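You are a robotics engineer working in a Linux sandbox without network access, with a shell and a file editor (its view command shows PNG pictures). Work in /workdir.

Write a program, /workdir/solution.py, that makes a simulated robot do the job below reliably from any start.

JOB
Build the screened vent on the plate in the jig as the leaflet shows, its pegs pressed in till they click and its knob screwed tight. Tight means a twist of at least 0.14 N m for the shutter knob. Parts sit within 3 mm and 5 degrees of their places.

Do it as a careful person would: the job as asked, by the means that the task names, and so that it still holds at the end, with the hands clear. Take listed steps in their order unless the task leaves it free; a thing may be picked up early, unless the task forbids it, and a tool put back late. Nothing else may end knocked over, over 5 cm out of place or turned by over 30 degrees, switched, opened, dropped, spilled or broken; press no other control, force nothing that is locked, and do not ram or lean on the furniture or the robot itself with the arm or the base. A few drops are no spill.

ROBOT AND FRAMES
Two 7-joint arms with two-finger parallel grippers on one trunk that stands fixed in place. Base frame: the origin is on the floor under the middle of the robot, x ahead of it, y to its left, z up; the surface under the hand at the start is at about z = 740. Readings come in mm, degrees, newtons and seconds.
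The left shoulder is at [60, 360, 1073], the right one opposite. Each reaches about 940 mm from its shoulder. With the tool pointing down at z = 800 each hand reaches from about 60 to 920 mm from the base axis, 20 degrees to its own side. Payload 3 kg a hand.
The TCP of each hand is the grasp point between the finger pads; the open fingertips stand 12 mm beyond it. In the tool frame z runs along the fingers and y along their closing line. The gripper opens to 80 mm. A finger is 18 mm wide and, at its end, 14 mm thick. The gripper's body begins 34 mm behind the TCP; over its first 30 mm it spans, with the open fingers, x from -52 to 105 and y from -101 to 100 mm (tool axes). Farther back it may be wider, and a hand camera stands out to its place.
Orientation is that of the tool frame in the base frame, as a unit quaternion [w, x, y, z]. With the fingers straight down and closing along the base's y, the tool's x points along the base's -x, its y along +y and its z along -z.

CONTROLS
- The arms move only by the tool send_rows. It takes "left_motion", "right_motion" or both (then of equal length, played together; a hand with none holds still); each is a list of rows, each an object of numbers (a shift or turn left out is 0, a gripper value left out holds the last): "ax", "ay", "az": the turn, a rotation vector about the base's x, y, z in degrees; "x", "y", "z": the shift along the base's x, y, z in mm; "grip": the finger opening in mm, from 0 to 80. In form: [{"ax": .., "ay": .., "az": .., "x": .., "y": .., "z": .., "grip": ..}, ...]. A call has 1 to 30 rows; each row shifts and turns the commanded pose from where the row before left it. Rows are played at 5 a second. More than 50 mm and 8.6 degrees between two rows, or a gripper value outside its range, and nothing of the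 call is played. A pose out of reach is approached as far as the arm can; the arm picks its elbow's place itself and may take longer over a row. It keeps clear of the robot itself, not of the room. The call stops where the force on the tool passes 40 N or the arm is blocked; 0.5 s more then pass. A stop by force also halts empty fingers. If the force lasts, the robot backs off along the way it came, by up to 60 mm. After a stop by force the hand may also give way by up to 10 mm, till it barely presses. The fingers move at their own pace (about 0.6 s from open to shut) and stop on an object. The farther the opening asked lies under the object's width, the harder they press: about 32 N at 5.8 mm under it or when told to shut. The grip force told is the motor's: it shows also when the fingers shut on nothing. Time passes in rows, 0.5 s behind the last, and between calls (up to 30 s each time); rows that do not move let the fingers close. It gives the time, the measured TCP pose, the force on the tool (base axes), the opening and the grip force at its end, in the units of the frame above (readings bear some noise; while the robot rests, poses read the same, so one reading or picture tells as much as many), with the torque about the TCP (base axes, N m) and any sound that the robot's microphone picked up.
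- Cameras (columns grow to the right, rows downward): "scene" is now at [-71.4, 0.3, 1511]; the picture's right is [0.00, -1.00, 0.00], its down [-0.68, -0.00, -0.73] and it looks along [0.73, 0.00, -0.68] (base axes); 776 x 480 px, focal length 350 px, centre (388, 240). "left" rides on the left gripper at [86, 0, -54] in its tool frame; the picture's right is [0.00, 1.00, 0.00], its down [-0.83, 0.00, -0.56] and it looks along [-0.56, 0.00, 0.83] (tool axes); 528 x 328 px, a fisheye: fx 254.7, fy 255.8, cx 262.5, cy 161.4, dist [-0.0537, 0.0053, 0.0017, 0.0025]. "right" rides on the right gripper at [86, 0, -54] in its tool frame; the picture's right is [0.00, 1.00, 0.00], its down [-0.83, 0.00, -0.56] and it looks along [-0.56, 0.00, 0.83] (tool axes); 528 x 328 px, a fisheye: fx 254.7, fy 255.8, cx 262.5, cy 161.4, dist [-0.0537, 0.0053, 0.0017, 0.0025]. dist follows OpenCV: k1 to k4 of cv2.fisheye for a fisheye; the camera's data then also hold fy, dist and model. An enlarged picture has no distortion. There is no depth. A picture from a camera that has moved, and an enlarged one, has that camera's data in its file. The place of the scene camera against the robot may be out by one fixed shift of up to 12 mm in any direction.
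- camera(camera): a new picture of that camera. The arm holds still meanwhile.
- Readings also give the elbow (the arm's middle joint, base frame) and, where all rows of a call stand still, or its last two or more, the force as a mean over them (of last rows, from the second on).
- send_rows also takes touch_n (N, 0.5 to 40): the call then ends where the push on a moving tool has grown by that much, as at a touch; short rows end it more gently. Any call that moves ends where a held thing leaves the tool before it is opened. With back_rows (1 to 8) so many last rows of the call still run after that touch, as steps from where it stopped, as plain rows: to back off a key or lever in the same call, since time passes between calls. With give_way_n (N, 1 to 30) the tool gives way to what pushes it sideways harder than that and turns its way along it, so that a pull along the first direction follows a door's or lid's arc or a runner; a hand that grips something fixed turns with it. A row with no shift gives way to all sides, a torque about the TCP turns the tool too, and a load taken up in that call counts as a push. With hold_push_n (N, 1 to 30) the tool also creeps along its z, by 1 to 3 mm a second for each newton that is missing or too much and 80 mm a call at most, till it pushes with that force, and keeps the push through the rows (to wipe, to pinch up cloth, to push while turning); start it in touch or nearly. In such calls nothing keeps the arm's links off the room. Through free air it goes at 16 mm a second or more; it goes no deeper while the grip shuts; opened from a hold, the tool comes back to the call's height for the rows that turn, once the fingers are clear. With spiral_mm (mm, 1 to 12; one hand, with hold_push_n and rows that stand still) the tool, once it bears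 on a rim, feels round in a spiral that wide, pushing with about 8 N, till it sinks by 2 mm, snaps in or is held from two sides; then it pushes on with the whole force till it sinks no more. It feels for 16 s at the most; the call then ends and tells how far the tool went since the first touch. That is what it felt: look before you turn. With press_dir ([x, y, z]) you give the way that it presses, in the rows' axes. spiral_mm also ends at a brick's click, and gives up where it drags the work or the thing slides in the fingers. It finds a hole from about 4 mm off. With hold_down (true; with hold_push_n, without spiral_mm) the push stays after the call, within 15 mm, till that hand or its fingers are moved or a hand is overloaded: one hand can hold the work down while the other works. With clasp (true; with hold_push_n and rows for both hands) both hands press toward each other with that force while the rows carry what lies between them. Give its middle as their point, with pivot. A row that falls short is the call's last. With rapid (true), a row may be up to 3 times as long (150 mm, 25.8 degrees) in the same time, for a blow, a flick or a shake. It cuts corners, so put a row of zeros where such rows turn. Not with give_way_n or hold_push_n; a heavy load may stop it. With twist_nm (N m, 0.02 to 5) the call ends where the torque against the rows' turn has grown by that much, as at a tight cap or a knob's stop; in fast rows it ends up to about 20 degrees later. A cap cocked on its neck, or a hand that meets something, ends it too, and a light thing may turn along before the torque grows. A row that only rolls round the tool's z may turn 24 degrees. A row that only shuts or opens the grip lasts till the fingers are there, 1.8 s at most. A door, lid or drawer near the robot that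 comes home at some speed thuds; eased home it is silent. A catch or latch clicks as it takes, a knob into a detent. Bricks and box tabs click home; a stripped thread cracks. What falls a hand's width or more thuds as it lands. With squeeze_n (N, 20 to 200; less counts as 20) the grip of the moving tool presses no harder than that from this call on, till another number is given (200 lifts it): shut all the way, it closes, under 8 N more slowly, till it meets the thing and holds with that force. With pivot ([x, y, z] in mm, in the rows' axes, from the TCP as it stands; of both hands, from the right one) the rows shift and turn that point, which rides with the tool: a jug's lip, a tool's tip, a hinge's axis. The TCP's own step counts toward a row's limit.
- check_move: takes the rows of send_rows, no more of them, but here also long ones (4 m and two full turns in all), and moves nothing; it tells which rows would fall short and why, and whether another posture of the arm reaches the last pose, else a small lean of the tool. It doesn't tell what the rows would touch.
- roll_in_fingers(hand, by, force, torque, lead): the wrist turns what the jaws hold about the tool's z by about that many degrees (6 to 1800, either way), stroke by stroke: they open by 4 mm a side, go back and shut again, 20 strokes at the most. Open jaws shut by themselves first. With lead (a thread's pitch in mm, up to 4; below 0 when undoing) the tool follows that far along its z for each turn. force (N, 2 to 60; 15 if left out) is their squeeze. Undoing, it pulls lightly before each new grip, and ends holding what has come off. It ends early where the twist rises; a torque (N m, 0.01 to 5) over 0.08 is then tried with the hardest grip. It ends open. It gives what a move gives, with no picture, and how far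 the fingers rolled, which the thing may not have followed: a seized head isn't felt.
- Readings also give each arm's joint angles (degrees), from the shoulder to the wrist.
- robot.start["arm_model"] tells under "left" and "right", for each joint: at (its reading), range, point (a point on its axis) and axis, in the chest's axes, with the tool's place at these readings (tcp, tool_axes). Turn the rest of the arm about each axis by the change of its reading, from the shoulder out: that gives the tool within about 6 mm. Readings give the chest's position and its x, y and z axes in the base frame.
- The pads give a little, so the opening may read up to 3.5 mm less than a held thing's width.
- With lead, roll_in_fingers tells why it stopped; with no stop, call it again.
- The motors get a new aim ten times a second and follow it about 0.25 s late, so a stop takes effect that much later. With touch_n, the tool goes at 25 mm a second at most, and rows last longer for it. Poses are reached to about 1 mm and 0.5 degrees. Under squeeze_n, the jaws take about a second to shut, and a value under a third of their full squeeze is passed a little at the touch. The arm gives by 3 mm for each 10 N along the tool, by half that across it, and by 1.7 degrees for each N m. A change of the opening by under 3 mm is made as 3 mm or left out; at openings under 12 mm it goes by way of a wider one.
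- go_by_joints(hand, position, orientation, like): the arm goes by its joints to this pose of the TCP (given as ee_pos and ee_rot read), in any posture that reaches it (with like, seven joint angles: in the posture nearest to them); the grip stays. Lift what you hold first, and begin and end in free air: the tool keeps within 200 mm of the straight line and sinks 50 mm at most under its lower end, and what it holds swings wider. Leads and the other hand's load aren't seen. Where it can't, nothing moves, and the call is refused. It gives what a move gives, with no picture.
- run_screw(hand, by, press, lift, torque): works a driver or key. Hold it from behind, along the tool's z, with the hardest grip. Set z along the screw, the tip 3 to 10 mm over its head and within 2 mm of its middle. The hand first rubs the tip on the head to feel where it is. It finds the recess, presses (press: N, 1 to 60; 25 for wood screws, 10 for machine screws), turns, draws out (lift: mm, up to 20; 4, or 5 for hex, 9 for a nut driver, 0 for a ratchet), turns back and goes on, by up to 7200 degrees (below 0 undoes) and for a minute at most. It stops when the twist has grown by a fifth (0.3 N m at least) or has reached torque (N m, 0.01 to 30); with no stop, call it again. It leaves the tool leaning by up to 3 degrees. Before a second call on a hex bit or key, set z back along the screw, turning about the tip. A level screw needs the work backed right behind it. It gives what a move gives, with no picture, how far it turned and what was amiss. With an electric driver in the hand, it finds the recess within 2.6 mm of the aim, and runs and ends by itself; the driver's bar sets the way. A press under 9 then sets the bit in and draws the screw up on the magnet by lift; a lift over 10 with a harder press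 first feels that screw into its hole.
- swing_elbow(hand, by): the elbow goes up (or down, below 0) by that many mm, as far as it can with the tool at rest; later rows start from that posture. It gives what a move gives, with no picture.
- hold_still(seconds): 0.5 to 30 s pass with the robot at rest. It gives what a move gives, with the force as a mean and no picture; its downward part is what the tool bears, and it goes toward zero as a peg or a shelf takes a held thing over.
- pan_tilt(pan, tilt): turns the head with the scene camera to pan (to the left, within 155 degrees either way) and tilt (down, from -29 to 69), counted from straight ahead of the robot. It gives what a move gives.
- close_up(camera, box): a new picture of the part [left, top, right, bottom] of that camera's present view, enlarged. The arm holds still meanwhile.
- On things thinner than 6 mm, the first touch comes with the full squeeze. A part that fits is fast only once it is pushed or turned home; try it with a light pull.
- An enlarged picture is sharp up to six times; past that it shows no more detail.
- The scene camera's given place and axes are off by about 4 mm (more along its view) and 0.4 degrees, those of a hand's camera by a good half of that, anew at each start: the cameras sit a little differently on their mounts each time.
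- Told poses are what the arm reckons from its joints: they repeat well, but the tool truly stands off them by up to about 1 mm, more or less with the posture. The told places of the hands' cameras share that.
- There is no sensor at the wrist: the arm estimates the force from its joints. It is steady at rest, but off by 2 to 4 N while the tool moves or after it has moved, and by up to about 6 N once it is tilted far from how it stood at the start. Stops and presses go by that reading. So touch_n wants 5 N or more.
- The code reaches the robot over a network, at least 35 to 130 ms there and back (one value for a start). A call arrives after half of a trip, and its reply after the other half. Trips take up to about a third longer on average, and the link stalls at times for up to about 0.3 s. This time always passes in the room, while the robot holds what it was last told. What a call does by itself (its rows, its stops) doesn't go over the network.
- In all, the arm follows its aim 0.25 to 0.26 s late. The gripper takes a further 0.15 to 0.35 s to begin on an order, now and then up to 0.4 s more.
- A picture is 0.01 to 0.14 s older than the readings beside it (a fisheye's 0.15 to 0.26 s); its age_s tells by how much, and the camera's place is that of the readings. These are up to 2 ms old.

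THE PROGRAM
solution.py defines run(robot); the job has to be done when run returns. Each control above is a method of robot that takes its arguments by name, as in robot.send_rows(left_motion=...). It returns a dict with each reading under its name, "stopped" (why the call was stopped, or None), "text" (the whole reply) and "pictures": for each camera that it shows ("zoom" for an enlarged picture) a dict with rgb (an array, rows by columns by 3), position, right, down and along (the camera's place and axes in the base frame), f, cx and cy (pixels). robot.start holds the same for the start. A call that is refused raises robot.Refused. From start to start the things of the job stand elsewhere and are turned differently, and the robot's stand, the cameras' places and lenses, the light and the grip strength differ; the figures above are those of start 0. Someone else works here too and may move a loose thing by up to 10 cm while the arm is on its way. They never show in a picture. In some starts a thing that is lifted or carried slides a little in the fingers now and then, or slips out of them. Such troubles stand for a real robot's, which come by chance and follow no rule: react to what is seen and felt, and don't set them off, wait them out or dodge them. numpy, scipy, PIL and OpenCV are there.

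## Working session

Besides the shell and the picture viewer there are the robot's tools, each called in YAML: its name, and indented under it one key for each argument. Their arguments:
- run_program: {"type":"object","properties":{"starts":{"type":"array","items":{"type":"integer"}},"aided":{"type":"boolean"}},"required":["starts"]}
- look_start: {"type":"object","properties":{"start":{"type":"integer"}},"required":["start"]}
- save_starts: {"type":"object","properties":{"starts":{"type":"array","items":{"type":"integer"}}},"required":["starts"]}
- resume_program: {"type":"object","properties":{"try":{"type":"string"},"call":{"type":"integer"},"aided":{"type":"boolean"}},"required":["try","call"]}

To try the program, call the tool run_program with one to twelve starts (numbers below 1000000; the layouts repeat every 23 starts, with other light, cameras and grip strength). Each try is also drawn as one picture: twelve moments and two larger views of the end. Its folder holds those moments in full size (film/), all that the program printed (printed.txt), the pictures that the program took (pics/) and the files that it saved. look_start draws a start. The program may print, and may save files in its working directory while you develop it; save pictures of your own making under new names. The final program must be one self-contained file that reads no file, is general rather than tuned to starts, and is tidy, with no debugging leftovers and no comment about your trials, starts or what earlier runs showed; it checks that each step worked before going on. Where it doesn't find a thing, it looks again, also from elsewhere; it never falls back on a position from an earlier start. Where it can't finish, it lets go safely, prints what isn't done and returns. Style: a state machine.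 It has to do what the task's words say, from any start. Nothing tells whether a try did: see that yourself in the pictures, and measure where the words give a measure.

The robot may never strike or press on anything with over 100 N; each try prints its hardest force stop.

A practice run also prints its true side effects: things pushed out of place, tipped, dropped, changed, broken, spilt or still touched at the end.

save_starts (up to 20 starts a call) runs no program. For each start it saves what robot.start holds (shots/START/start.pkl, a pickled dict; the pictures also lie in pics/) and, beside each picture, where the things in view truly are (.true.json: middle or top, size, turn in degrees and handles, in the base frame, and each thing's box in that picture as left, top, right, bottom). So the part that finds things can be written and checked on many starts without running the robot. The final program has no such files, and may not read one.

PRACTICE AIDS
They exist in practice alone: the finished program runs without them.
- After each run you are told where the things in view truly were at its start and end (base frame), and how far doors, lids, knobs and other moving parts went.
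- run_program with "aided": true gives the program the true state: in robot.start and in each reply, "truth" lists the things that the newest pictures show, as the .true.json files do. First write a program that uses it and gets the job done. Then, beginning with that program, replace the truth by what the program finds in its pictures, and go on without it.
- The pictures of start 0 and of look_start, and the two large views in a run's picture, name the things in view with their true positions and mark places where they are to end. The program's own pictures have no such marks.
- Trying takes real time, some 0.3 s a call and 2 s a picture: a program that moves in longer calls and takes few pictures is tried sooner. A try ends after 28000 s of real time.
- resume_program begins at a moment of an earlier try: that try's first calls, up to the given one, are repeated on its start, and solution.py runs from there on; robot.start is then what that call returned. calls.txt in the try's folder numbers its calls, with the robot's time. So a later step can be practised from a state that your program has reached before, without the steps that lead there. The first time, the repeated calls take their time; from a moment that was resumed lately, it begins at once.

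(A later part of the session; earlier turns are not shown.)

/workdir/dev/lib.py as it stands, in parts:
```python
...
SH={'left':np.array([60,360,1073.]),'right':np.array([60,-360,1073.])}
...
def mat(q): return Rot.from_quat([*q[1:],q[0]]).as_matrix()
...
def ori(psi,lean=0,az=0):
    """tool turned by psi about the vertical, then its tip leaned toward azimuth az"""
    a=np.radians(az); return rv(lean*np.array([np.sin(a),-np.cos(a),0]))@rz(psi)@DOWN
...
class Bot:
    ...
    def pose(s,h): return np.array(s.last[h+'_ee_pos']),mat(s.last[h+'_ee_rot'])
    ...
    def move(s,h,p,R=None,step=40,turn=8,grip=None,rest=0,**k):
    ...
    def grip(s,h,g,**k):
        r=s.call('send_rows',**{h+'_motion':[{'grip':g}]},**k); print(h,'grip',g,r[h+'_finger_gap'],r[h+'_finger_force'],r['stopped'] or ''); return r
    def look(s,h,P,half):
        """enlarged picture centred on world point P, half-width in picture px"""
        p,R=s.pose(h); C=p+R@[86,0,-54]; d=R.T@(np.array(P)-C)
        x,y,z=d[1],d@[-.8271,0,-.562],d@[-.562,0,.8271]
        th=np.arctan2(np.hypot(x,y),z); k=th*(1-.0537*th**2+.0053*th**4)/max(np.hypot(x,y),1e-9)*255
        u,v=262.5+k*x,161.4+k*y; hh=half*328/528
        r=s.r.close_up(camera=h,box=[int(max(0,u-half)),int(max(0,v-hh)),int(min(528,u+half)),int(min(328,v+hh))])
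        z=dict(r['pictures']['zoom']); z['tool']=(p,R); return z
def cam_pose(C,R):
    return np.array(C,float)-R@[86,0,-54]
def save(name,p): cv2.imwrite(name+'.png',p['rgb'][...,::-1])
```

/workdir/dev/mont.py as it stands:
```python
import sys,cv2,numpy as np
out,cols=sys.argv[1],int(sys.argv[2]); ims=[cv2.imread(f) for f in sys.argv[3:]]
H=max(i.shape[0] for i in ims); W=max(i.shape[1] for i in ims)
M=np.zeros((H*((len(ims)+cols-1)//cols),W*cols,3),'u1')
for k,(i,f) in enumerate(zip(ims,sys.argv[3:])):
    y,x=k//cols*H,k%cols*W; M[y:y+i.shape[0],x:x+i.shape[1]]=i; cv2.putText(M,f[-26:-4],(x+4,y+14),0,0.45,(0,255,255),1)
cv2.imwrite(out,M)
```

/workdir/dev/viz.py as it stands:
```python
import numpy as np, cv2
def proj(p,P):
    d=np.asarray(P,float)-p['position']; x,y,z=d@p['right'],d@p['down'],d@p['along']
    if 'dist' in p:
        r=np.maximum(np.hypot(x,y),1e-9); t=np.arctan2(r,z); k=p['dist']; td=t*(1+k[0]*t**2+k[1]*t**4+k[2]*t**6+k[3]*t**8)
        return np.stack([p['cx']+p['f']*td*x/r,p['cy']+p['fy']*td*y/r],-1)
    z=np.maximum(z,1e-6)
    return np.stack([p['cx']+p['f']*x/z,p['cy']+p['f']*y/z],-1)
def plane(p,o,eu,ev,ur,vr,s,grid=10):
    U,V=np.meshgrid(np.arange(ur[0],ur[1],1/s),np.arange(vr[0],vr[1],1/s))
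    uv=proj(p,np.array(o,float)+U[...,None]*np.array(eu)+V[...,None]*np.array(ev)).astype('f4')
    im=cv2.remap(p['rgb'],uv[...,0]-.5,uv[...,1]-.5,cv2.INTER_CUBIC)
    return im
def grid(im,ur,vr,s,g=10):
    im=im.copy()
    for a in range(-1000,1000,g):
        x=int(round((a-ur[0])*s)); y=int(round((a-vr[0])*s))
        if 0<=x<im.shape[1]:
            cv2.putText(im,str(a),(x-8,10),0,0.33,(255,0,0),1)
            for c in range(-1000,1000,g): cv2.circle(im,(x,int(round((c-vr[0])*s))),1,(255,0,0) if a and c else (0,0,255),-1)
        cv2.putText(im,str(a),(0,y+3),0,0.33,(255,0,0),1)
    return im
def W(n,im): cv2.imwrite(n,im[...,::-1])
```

run_program:
  starts: [0]
  aided: true

```text
start 0: the program ran to its end; ended at 65 s after 51 calls; force stops 1, the hardest at 40 N; side effects: wj vent knob is still touched; picture: runs/005_start0/film.png
truly, at the start (base frame, mm): insect screen middle [810.0, 188.0, 756.0], turned 0.0 degrees; slotted shutter middle [726.0, 310.0, 759.0], turned 122.0 degrees; rebated guide middle [778.0, -210.0, 749.0], turned -4.0 degrees; rebated guide middle [844.0, -379.0, 749.0], turned 128.0 degrees; headed peg middle [572.0, -110.0, 747.0], turned -136.0 degrees; headed peg middle [591.0, -180.0, 747.0], turned -86.0 degrees; headed peg middle [593.0, 170.0, 747.0], turned -179.0 degrees; headed peg middle [700.0, -29.0, 747.0], turned -73.0 degrees; shutter knob middle [657.0, -303.0, 758.0], turned -9.0 degrees; vent plate middle [810.0, -30.0, 760.0], turned -90.0 degrees
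truly, at the end (base frame, mm): insect screen middle [810.0, 188.0, 756.0], turned 0.0 degrees; slotted shutter middle [726.0, 310.0, 759.0], turned 122.0 degrees; rebated guide middle [584.0, -69.0, 758.0], turned -41.0 degrees; rebated guide middle [869.0, -394.0, 749.0], turned 128.0 degrees; headed peg middle [572.0, -110.0, 747.0], turned -136.0 degrees; headed peg middle [591.0, -180.0, 747.0], turned -86.0 degrees; headed peg middle [593.0, 170.0, 747.0], turned -179.0 degrees; headed peg middle [700.0, -29.0, 747.0], turned -73.0 degrees; shutter knob middle [521.0, -47.0, 944.0], turned -5.0 degrees; vent plate middle [810.0, -30.0, 760.0], turned -90.0 degrees
.1 -0.1] D,q7 [655.  16.] q [15.7, 57.3, -5.2, 76.3, 5.9, 46.6, 12.9] F [-0.5, 0.4, 1.3] stopped in row 5 (right hand): the force on the tool passed its limit at 40 N (the readings are from after the stop); the commanded pose is now the measured one
right grip 0 34.9 31.5 
right to [ 778 -210  850] err [-0.6  0.5 -1.3] [-0.1  0.1  0.1] D,q7 [645.  16.] q [16.1, 48.1, -5.6, 79.4, 5.2, 52.8, 13.2] F [-1.9, 0.5, -1.0] 
right to [520 -60 950] err [-0.2  0.   1.3] [ 0.1 -0.1 -0.2] D,q7 [469.  33.] q [33.6, 9.1, -0.5, 126.0, 0.2, 44.8, 33.2] F [-1.5, 0.5, -0.6] 
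right to [520 -60 950] err [0.1 0.3 1. ] [-0.2 -0.3  0.2] D,q7 [390.   2.] q [14.1, 11.0, 5.3, 134.1, 89.6, 57.9, -51.0] F [-1.5, 2.4, -1.0] 
left to [ 500  330 1000] err [-0.5  0.1 -0.2] [-0.2 -0.  -0.2] D,q7 [378. -86.] q [12.4, -13.0, -8.5, 144.3, -2.4, 48.6, -84.5] F [-0.3, -0.4, 0.1] 
left to [520.  101.  922.6] err [-0.4 -0.2  0.3] [ 0.5 -0.  -0.1] D,q7 [387. -81.] q [25.7, 8.7, -4.5, 135.8, 73.1, 43.9, -128.2] F [-1.2, -1.2, -0.4] 
left to [ 500  330 1000] err [0.2 0.2 0.1] [-0.6 -0.   0.4] D,q7 [378. -86.] q [12.3, -12.9, -8.6, 144.2, -1.7, 48.5, -84.5] F [-0.4, -0.9, -0.8] 
right to [ 778 -210  850] err [-143.6   83.    56.4] [36.4 -0.9  2.3] D,q7 [646.  16.] q [17.7, 23.2, -1.9, 115.7, 55.2, 44.8, -24.4] F [-2.3, -0.9, -0.4] stopped in row 5 (right hand): the held thing left the tool; the commanded pose is now the measured one
right to [ 778.  -210.   757.5] err [ 3.6  1.8 16.6] [-4.2 -1.1 -0.9] D,q7 [647.  -4.] q [10.3, 57.0, -5.2, 77.5, 49.1, 50.9, -24.0] F [-7.3, 5.5, 27.2] 
right grip 60 59.7 0.1 
right to [ 778 -210  850] err [ -4.2  -1.8 -16.2] [4.1 1.6 1.2] D,q7 [627.   2.] q [8.9, 49.8, -5.3, 81.5, 50.2, 57.0, -24.5] F [-1.6, 0.8, 0.3] 
right to [ 657 -303  830] err [ 0.1  1.7 -0.4] [ 0.1 -0.3  0.2] D,q7 [513.   5.] q [30.4, 32.4, -24.8, 115.7, 22.4, 36.2, -9.5] F [-1.4, 0.9, 0.3] 
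right to [ 657 -303  772] err [-0.3 -0.6  0.5] [-0.1 -0.   0.1] D,q7 [519.   5.] q [28.1, 39.6, -21.9, 113.7, 27.1, 31.3, -12.8] F [-0.2, -0.2, 0.4] 
right grip 0 29.7 32.7 
right to [ 657 -303  850] err [ 0.1 -0.2  0.3] [ 0.   0.1 -0.1] D,q7 [511.   5.] q [31.6, 30.1, -26.5, 116.0, 21.1, 38.3, -8.8] F [-1.9, 0.9, -0.2] 
right to [520 -60 950] err [ 0.5  0.  -0.2] [0.1 0.  0.2] D,q7 [390.   2.] q [19.2, 11.1, 0.0, 134.0, 90.1, 59.0, -50.9] F [-0.6, 1.5, -1.4] 
left to [520.   31.  922.6] err [-1.  -0.3 -0.4] [ 0.2  0.1 -0. ] D,q7 [411. -75.] q [27.7, 12.6, 1.8, 130.8, 76.4, 38.9, -124.3] F [-0.4, 0.8, -0.1]
```

```bash
cd /workdir/runs/005*; head -32 printed.txt | cut -c1-220; python3 /workdir/dev/mont.py /tmp/a.png 3 under.png under2.png under3.png knobhand.png knob.png
```

```text
right to [ 650 -200  900] err [-0.2 -0.4  0. ] [-0.3 -0.2  0.1] D,q7 [524. -75.] q [3.4, 23.7, 12.3, 113.6, -7.6, 43.4, -69.9] F [-0.7, -0.1, -0.4] 
right to [810. -55. 830.] err [-0.1 -0.3  1. ] [ 0.2 -0.   0.2] D,q7 [700. -75.] q [8.2, 66.9, 19.9, 53.4, 1.4, 55.5, -75.5] F [-1.0, -0.1, 0.3] 
corr [ 0.1  0.  -1.2] [ 0.2  -0.03  0.16] [-1.1, 0.6, 0.7] 7.1
corr [-0.1 -0.2  0.2] [ 0.12  0.48 -0.41] [0.1, 1.6, 0.3] 7.9
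corr [ 0.1  0.6 -0.5] [-0.29 -0.01  0.08] [0.0, 1.1, -0.6] 8.7
corr [ 0.2 -0.3  0.9] [ 0.19 -0.01  0.08] [0.9, -0.3, -0.4] 9.4
corr [-0.1 -0.1 -0.6] [ 0.2  -0.03  0.16] [0.9, -0.6, -0.2] 10.2
corr [-0.1  0.4  0.2] [-0.29  0.07 -0.4 ] [-0.1, -0.6, -0.2] 10.9
(0.3, 0, 0) [-0.1  0.5  0.5] [-0.29  0.07 -0.4 ] [-0.4, -0.2, -0.4]
(0.3, 0, 0) [-0.1  0.5  0.5] [-0.29  0.07 -0.4 ] [-0.4, -0.1, -0.4]
(0.3, 0, 0) [0.9 0.5 0.5] [-0.29  0.07 -0.4 ] [-0.8, -0.4, -0.3]
(-0.3, 0, 0) [0.9 0.4 0.4] [-0.29  0.07 -0.4 ] [-0.8, -0.4, -0.3]
(-0.3, 0, 0) [0.1 0.4 0.1] [-0.29  0.07 -0.4 ] [-0.9, 0.5, -0.4]
(-0.3, 0, 0) [ 0.   0.5 -0.1] [-0.29  0.07 -0.4 ] [-1.1, 0.8, -0.6]
(0, 0.3, 0) [ 0.1  0.5 -0.1] [-0.29  0.07 -0.4 ] [-1.1, 0.7, -0.6]
(0, 0.3, 0) [ 0.1  0.5 -0.1] [-0.29  0.07 -0.4 ] [-1.1, 0.7, -0.6]
(0, 0.3, 0) [0.  1.8 0.2] [-0.37 -0.01 -0.41] [-1.1, 0.5, -0.4]
(0, 0, 0) [-0.1  1.7  0. ] [-0.29  0.07 -0.4 ] [-1.2, 0.6, -0.3]
(0, 0, 0) [0.  1.7 0. ] [-0.29  0.07 -0.4 ] [-1.1, 0.6, -0.3]
(0, 0, 0) [0.  1.7 0. ] [-0.29  0.07 -0.4 ] [-1.2, 0.5, -0.3]
(0, 0, -0.5) [-0.1  1.7  0. ] [-0.29  0.07 -0.4 ] [-1.1, 0.5, -0.3]
(0, 0, -0.5) [-0.2  1.5 -1.1] [-0.29  0.07 -0.4 ] [-1.4, 1.3, -1.3]
(0, 0, -0.5) [-0.3  1.5 -1.1] [-0.29  0.07 -0.4 ] [-1.5, 1.3, -1.3]
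right to [815 -55 830] err [-0.1 -0.9  0. ] [-0.  -0.3  0.2] D,q7 [705. -75.] q [8.6, 68.4, 19.7, 50.5, 1.2, 56.6, -75.6] F [-0.5, 0.6, 0.0] 
right to [820 -55 830] err [-0.1  0.8 -0.4] [-0.  -0.3  0.2] D,q7 [710. -75.] q [9.5, 70.9, 19.5, 45.8, 1.0, 58.8, -75.5] F [-0.8, 0.5, 0.8] 
right to [825 -55 830] err [-0.2  0.   0.3] [-0.   0.3 -0.3] D,q7 [715. -75.] q [10.4, 74.0, 19.3, 39.5, 0.9, 62.2, -75.0] F [-1.8, 0.6, 0.6] 
right to [830 -55 830] err [-0.4 -0.5 -0.1] [0.  0.1 0.1] D,q7 [719. -75.] q [12.2, 79.7, 19.1, 28.6, 0.6, 67.1, -75.5] F [0.0, -0.5, -0.8] 
clock: 25.8
left_ee_pos: [529.6, 213.4, 1056.0]
left_ee_rot: [0.0, 0.001, 1.0, 0.0]
left_contact_force: [1.2, -0.3, 0.2]
left_torque: [-0.02, 0.17, 0.07]
```

View /tmp/a.png

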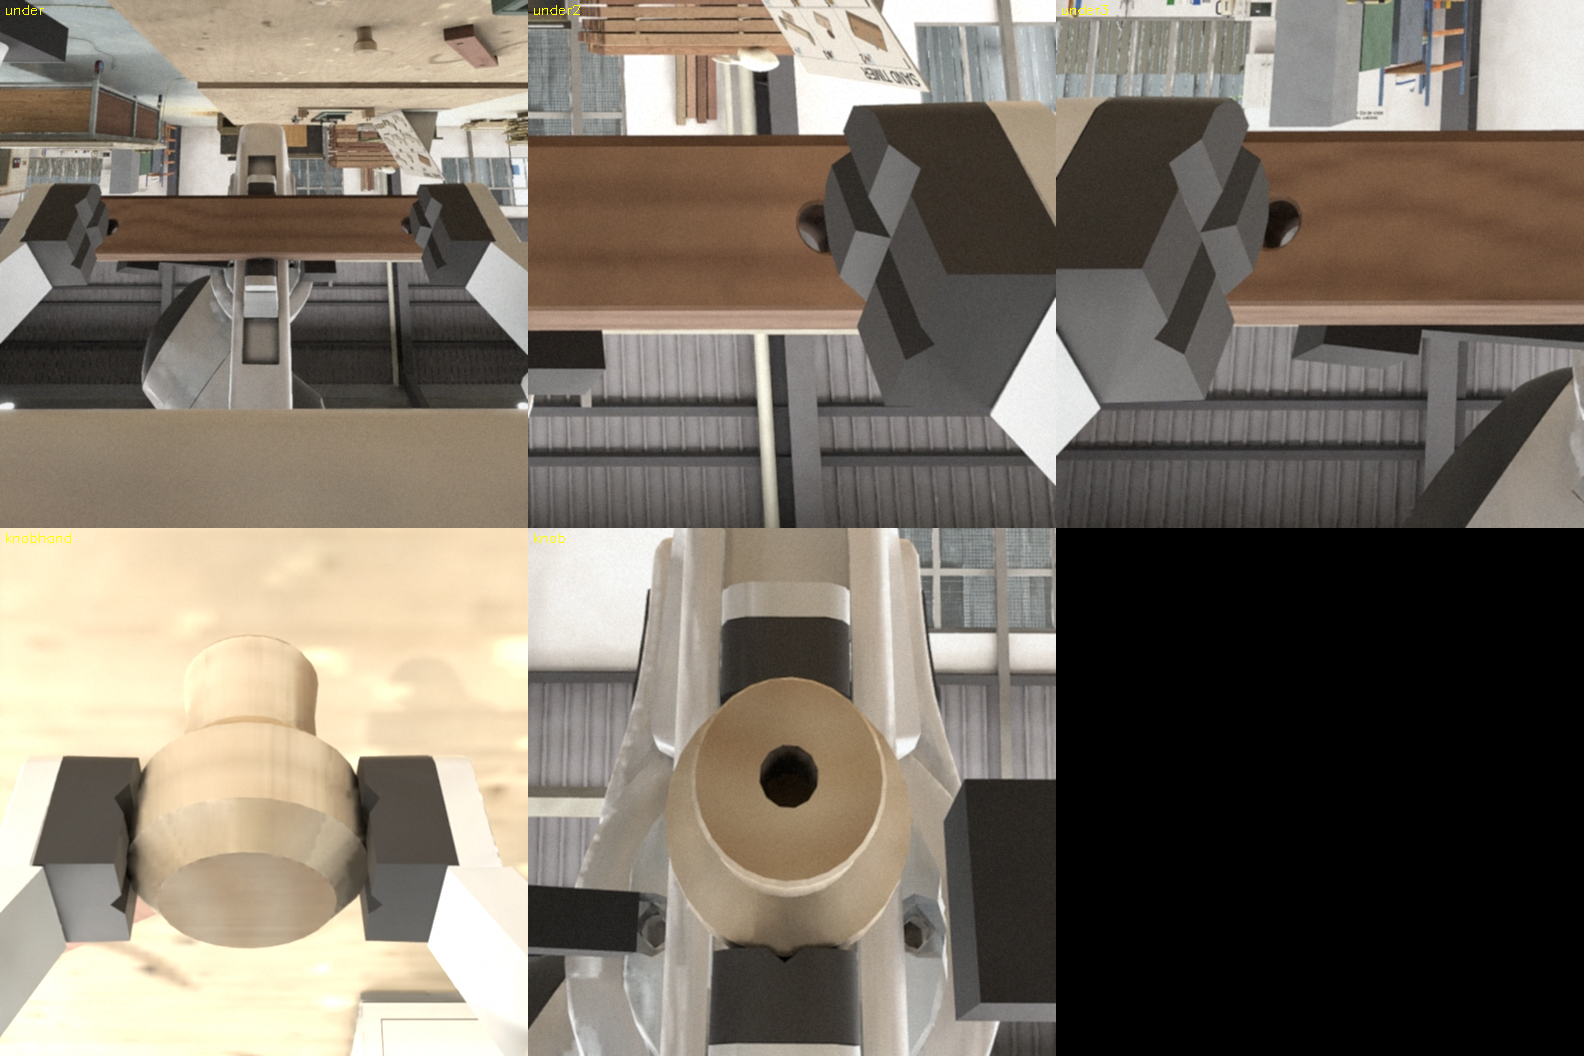

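```bash
cd /workdir
cat > solution.py <<'EOF'
import sys; sys.path.insert(0,'/workdir/dev')
from lib import *
def run(robot):
    b=Bot(robot); out={}
    def top(n,h,P,H,half,Ps=None):
        R=ori(180,34,0); b.move(h,cam_pose([P[0]-30,P[1],P[2]+H],R),R)
        out[n]=b.look(h,P,half)
        for i,(Q,hf) in enumerate(Ps or []): out[n+str(i)]=b.look(h,Q,hf)
    top('g','right',[844,-379,758],260,125,[([785,-305,758],50),([903,-453,758],50)])
    top('rack','right',[675,-10,765],260,120)
    R=ori(0,10,0); b.move('right',[660,-420,830],R); out['gs']=b.look('right',[790,-320,749],55); out['gs2']=b.look('right',[890,-440,749],45)
    out['kn']=b.look('right',[657,-303,758],45)
    b.move('right',[600,-400,1000],ori(0))
    top('stand','left',[810,250,754],260,120,[([810,188,759],85),([726,310,759],95)])
    R=ori(0,20,0); b.move('left',[650,230,800],R); out['ss']=b.look('left',[770,220,750],80)
    pickle.dump(out,open('geo.pkl','wb'))
    for n in out: save(n,out[n])
EOF
```

```text
(no output)
```

run_program:
  starts: [0]
  aided: true

```text
start 0: the program ran to its end; ended at 29 s after 17 calls; force stops 0; side effects: none; picture: runs/006_start0/film.png
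truly, at the start (base frame, mm): insect screen middle [810.0, 188.0, 756.0], turned 0.0 degrees; slotted shutter middle [726.0, 310.0, 759.0], turned 122.0 degrees; rebated guide middle [778.0, -210.0, 749.0], turned -4.0 degrees; rebated guide middle [844.0, -379.0, 749.0], turned 128.0 degrees; headed peg middle [572.0, -110.0, 747.0], turned -136.0 degrees; headed peg middle [591.0, -180.0, 747.0], turned -86.0 degrees; headed peg middle [593.0, 170.0, 747.0], turned -179.0 degrees; headed peg middle [700.0, -29.0, 747.0], turned -73.0 degrees; shutter knob middle [657.0, -303.0, 758.0], turned -9.0 degrees; vent plate middle [810.0, -30.0, 760.0], turned -90.0 degrees
truly, at the end (base frame, mm): insect screen middle [810.0, 188.0, 756.0], turned 0.0 degrees; slotted shutter middle [726.0, 310.0, 759.0], turned 122.0 degrees; rebated guide middle [778.0, -210.0, 749.0], turned -4.0 degrees; rebated guide middle [844.0, -379.0, 749.0], turned 128.0 degrees; headed peg middle [572.0, -110.0, 747.0], turned -136.0 degrees; headed peg middle [591.0, -180.0, 747.0], turned -86.0 degrees; headed peg middle [593.0, 170.0, 747.0], turned -179.0 degrees; headed peg middle [700.0, -29.0, 747.0], turned -73.0 degrees; shutter knob middle [657.0, -303.0, 758.0], turned -9.0 degrees; vent plate middle [810.0, -30.0, 760.0], turned -90.0 degrees
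right to [ 772.9 -379.   925.1] err [-0.6  0.6 -0.9] [-0.  -0.1  0.1] D,q7 [ 525. -182.] q [-17.8, 31.2, 13.7, 111.7, -32.4, 4.6, -156.7] F [-1.4, -0.2, 0.1] 
right to [603.9 -10.  932.1] err [ 0.4 -0.5  0.4] [-0.1 -0.1 -0.1] D,q7 [ 474. -137.] q [45.7, 20.7, -14.5, 120.6, -52.5, 16.5, -98.6] F [0.0, -0.4, 0.4] 
right to [ 660 -420  830] err [-1.2 -0.1  0.9] [ 0.  -0.2 -0.2] D,q7 [484.  -6.] q [12.4, 29.1, -16.6, 122.3, 23.6, 20.9, -22.8] F [-0.6, 1.4, 0.2] 
right to [ 600 -400 1000] err [-0.3 -1.1 -0.9] [-0.3 -0.1  0.2] D,q7 [473.  -4.] q [22.0, 4.0, -26.6, 125.4, 2.0, 50.9, -6.1] F [0.5, 2.2, 1.3] 
left to [738.9 250.  921.1] err [-1.1  1.1  0.1] [-0.1  0.  -0. ] D,q7 [ 501. -167.] q [3.6, 27.2, 1.4, 115.7, -44.4, 4.5, -132.1] F [-0.8, -0.2, 1.2] 
left to [650 230 800] err [0.3 1.4 0.7] [-0.   0.1  0.2] D,q7 [465.  16.] q [33.3, 34.5, -15.9, 125.1, 30.6, 3.3, -8.5] F [0.5, 1.1, 0.0]
```

```bash
cd /workdir; cat > /tmp/g.py <<'EOF'
import sys,pickle; sys.path.insert(0,'/workdir/dev')
from viz import *
o=pickle.load(open('runs/006_start0/geo.pkl','rb'))
def mos(keys,org,eu,ev,ur,vr,s,gain=1):
    M=None
    for k in keys:
        im=plane(o[k],org,eu,ev,ur,vr,s)
        if M is None: M=im
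        else:
            m=cv2.erode((im.sum(2)>0).astype('u1'),np.ones((9,9)))>0; M[m]=im[m]
    return grid(np.clip(M*float(gain),0,255).astype('u1'),ur,vr,s)
a=np.radians(128); eu=np.array([np.cos(a),np.sin(a),0]); ev=np.array([np.sin(a),-np.cos(a),0])
A=mos(['g','g0','g1'],[844,-379,758],eu,ev,(-125,125),(-30,30),5)
B=mos(['rack'],[675,-10,765],[0,-1,0],[-1,0,0],(-125,125),(-30,30),5)
C=mos(['stand','stand0'],[810,230,754],[0,-1,0],[-1,0,0],(-125,125),(-90,90),5,1.8)
W('/tmp/a.png',np.vstack([A,B,C]))
EOF
python3 /tmp/g.py; cd runs/006*; python3 /workdir/dev/mont.py /tmp/b.png 3 gs.png ss.png stand1.png
```

```text
(no output)
```

View /tmp/a.png

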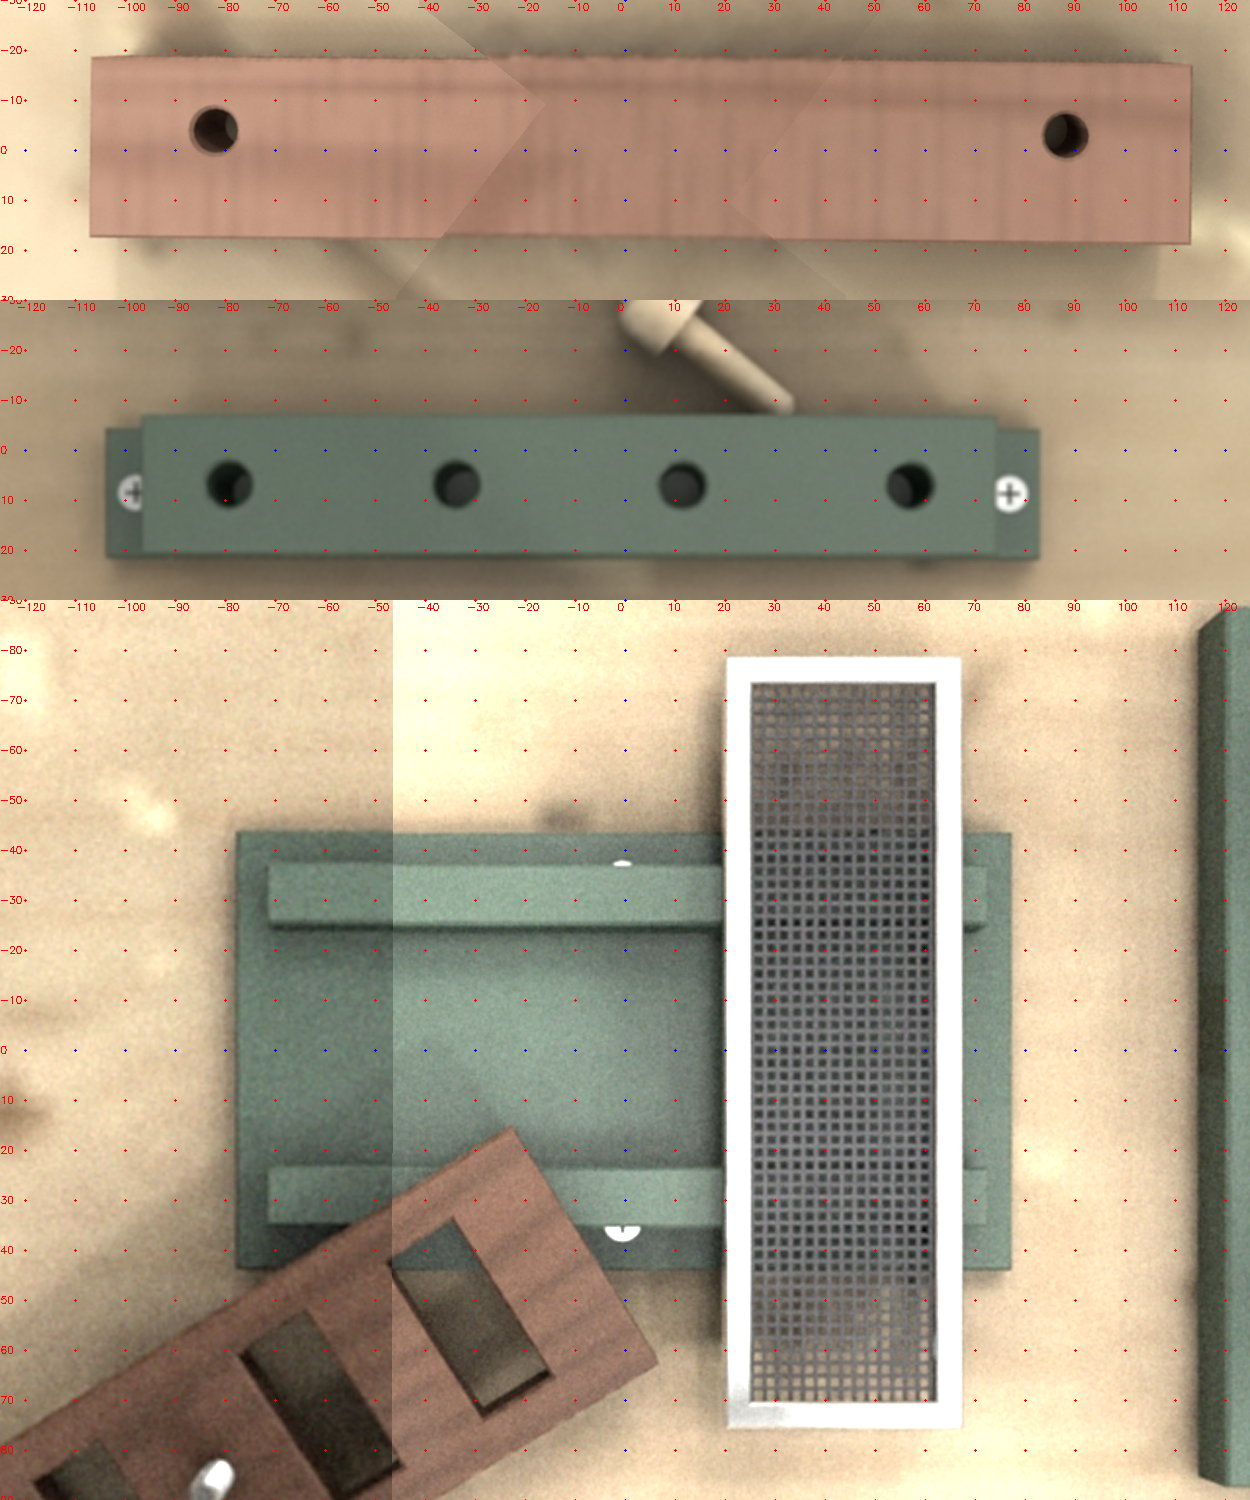

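View /tmp/b.png

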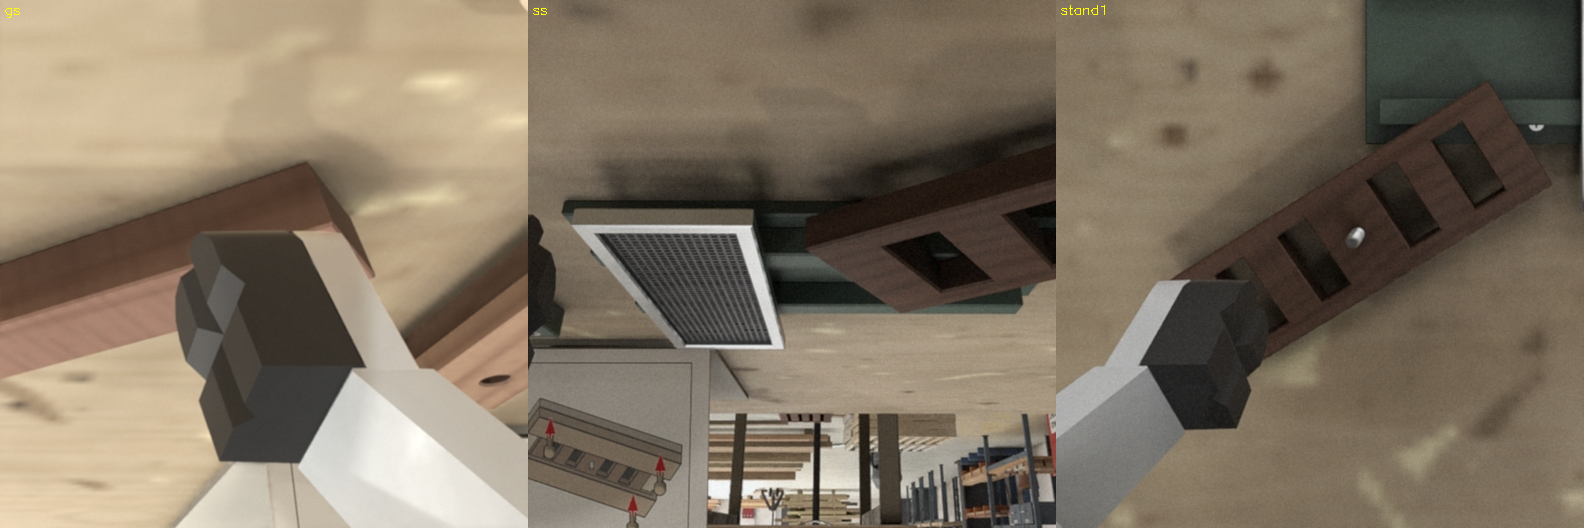

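```bash
cd /workdir
cat > /tmp/c.py <<'EOF'
import pickle,sys; sys.path.insert(0,'/workdir/dev')
from lib import *
from viz import *
for s in range(0,20,3):
    d=pickle.load(open(f'shots/{s}/start.pkl','rb'))
    for h in SH:
        p=d['pictures'][h]; R=mat(d[h+'_ee_rot'])
        print(s,h,np.round(R.T@(p['position']-d[h+'_ee_pos']),1),np.round(R.T@p['along'],3),p['f'],p['fy'],p['cx'],p['cy'],p['dist'])
o=pickle.load(open('runs/004_start0/geo.pkl','rb'))
a=np.radians(-4); eu=np.array([np.cos(a),np.sin(a),0]); n=np.array([np.sin(a),-np.cos(a),0])
A=grid(plane(pickle.load(open('runs/006_start0/geo.pkl','rb'))['kn'],np.array([778,-210,749])+18*n,eu,[0,0,-1],(-125,125),(-20,20),5),(-125,125),(-20,20),5)
B=grid(plane(o['knob'],np.array([778,-210,749])+18*n,eu,[0,0,-1],(-125,125),(-20,20),5),(-125,125),(-20,20),5)
C=grid(plane(o['knob'],[657,-303,740],[0,1,0],[0,0,-1],(-25,25),(-50,10),8),(-25,25),(-50,10),8,5)
D=grid(plane(o['peg2'],[572,-110,747],[0,-1,0],[-1,0,0],(-35,35),(-20,20),12),(-35,35),(-20,20),12,5)
E=np.zeros((480,1250,3),'u1'); E[:,:400]=C; E[:,410:1250]=D
W('/tmp/a.png',np.vstack([A,B,E]))
EOF
python3 /tmp/c.py
cat > solution.py <<'EOF'
import sys,io,contextlib; sys.path.insert(0,'/workdir/dev')
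from lib import *
from viz import proj
def run(robot):
  with contextlib.redirect_stdout(open('log.txt','w')):
    b=Bot(robot); out={}
    def zoom(h,pts):
        if h=='scene': c=robot.start['pictures']['scene']; Wd,Ht=776,480
        else:
            p,R=b.pose(h); c=dict(robot.start['pictures'][h]); R0=mat(robot.start[h+'_ee_rot']); T=R@R0.T
            c.update(position=p+T@(c['position']-robot.start[h+'_ee_pos']),right=T@c['right'],down=T@c['down'],along=T@c['along']); Wd,Ht=528,328
        uv=proj(c,pts); lo=np.maximum(uv.min(0),0); hi=np.minimum(uv.max(0),[Wd,Ht])
        r=robot.close_up(camera=h,box=[int(lo[0]),int(lo[1]),int(hi[0]),int(hi[1])]); z=dict(r['pictures']['zoom'])
        if h!='scene': z['tool']=b.pose(h); z['gap']=r[h+'_finger_gap']
        z['hand']=h
        return z
    sq=lambda P,a,c=None:np.array(P,float)+[[a,c or a,0],[a,-(c or a),0],[-a,c or a,0],[-a,-(c or a),0]]
    for h,s in (('left',1),('right',-1)): b.move(h,[380,540*s,980],ori(0))
    truth=robot.camera(camera='scene')['truth']+robot.start['truth']
    out['tiles']=[zoom('scene',sq([x,y,750],150,170)) for x in (560,830) for y in (450,150,-150,-450)]
    out['wide']=zoom('scene',sq([750,0,750],300,550))
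    T={}
    for t in truth: T[(t['name'],tuple(t['centre']))]=t
    out['truth']=list(T.values()); out['looks']=[]; out['fingers']=[]
    for h,s in (('left',1),('right',-1)):
        p,R=b.pose(h)
        for g in (80,40):
            b.grip(h,g)
            for sg in ((-1,1) if g==80 else (0,)):
                out['fingers'].append(zoom(h,np.array([p+R@[x,y,z] for x in (-10,10) for y in ((sg*38,sg*60) if sg else (-36,36)) for z in (-10,13)])))
        b.grip(h,80)
        for t in sorted(out['truth'],key=lambda t:-abs(t['centre'][1])):
            P=np.array(t['centre'])
            if (P[1]>0)!=(s>0) or t['name']=='leaflet': continue
            d=P-SH[h]; az=np.degrees(np.arctan2(d[1],d[0])); lean=np.clip((np.hypot(*d[:2])-450)/10,0,30)
            R=ori(az+180,lean,az); a=np.radians(22); C=P-230*R@[-np.sin(a),0,np.cos(a)]
            b.move(h,cam_pose(C,R),R,rest=1)
            z=zoom(h,sq(P,max(t['size'])/2+35)); z['thing']=t; out['looks'].append(z)
        b.move(h,[380,540*s,980],ori(0))
    pickle.dump(out,open('data.pkl','wb'))
EOF
```

```text
0 left [ 85.7   0.2 -54.8] [-0.562 -0.001  0.827] 254.7 255.8 262.5 161.4 [-0.0537  0.0053  0.0017  0.0025]
0 right [ 86.    0.3 -54.9] [-0.562 -0.002  0.827] 254.7 255.8 262.5 161.4 [-0.0537  0.0053  0.0017  0.0025]
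3 left [ 85.7  -0.4 -55.1] [-0.561 -0.001  0.828] 254.7 255.8 262.5 161.4 [-0.0537  0.0053  0.0017  0.0025]
3 right [ 86.1  -0.3 -54.7] [-0.562 -0.001  0.827] 254.7 255.8 262.5 161.4 [-0.0537  0.0053  0.0017  0.0025]
6 left [ 85.6  -0.8 -54.9] [-0.563  0.     0.826] 254.7 255.8 262.5 161.4 [-0.0537  0.0053  0.0017  0.0025]
6 right [ 85.2  -0.4 -55. ] [-0.562  0.     0.827] 254.7 255.8 262.5 161.4 [-0.0537  0.0053  0.0017  0.0025]
9 left [ 85.7  -0.4 -54.8] [-0.563  0.001  0.826] 254.7 255.8 262.5 161.4 [-0.0537  0.0053  0.0017  0.0025]
9 right [ 85.9  -0.3 -55.1] [-0.564  0.001  0.826] 254.7 255.8 262.5 161.4 [-0.0537  0.0053  0.0017  0.0025]
12 left [ 85.9   0.3 -54.7] [-0.562  0.001  0.827] 254.7 255.8 262.5 161.4 [-0.0537  0.0053  0.0017  0.0025]
12 right [ 85.5   0.6 -54.8] [-0.562  0.001  0.827] 254.7 255.8 262.5 161.4 [-0.0537  0.0053  0.0017  0.0025]
15 left [ 85.6   0.4 -54.8] [-0.562  0.     0.827] 254.7 255.8 262.5 161.4 [-0.0537  0.0053  0.0017  0.0025]
15 right [ 85.2   0.3 -55.1] [-0.562  0.     0.827] 254.7 255.8 262.5 161.4 [-0.0537  0.0053  0.0017  0.0025]
18 left [ 85.7   0.  -54.9] [-0.562 -0.001  0.827] 254.7 255.8 262.5 161.4 [-0.0537  0.0053  0.0017  0.0025]
18 right [ 86.    0.4 -54.8] [-0.562 -0.002  0.827] 254.7 255.8 262.5 161.4 [-0.0537  0.0053  0.0017  0.0025]
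```

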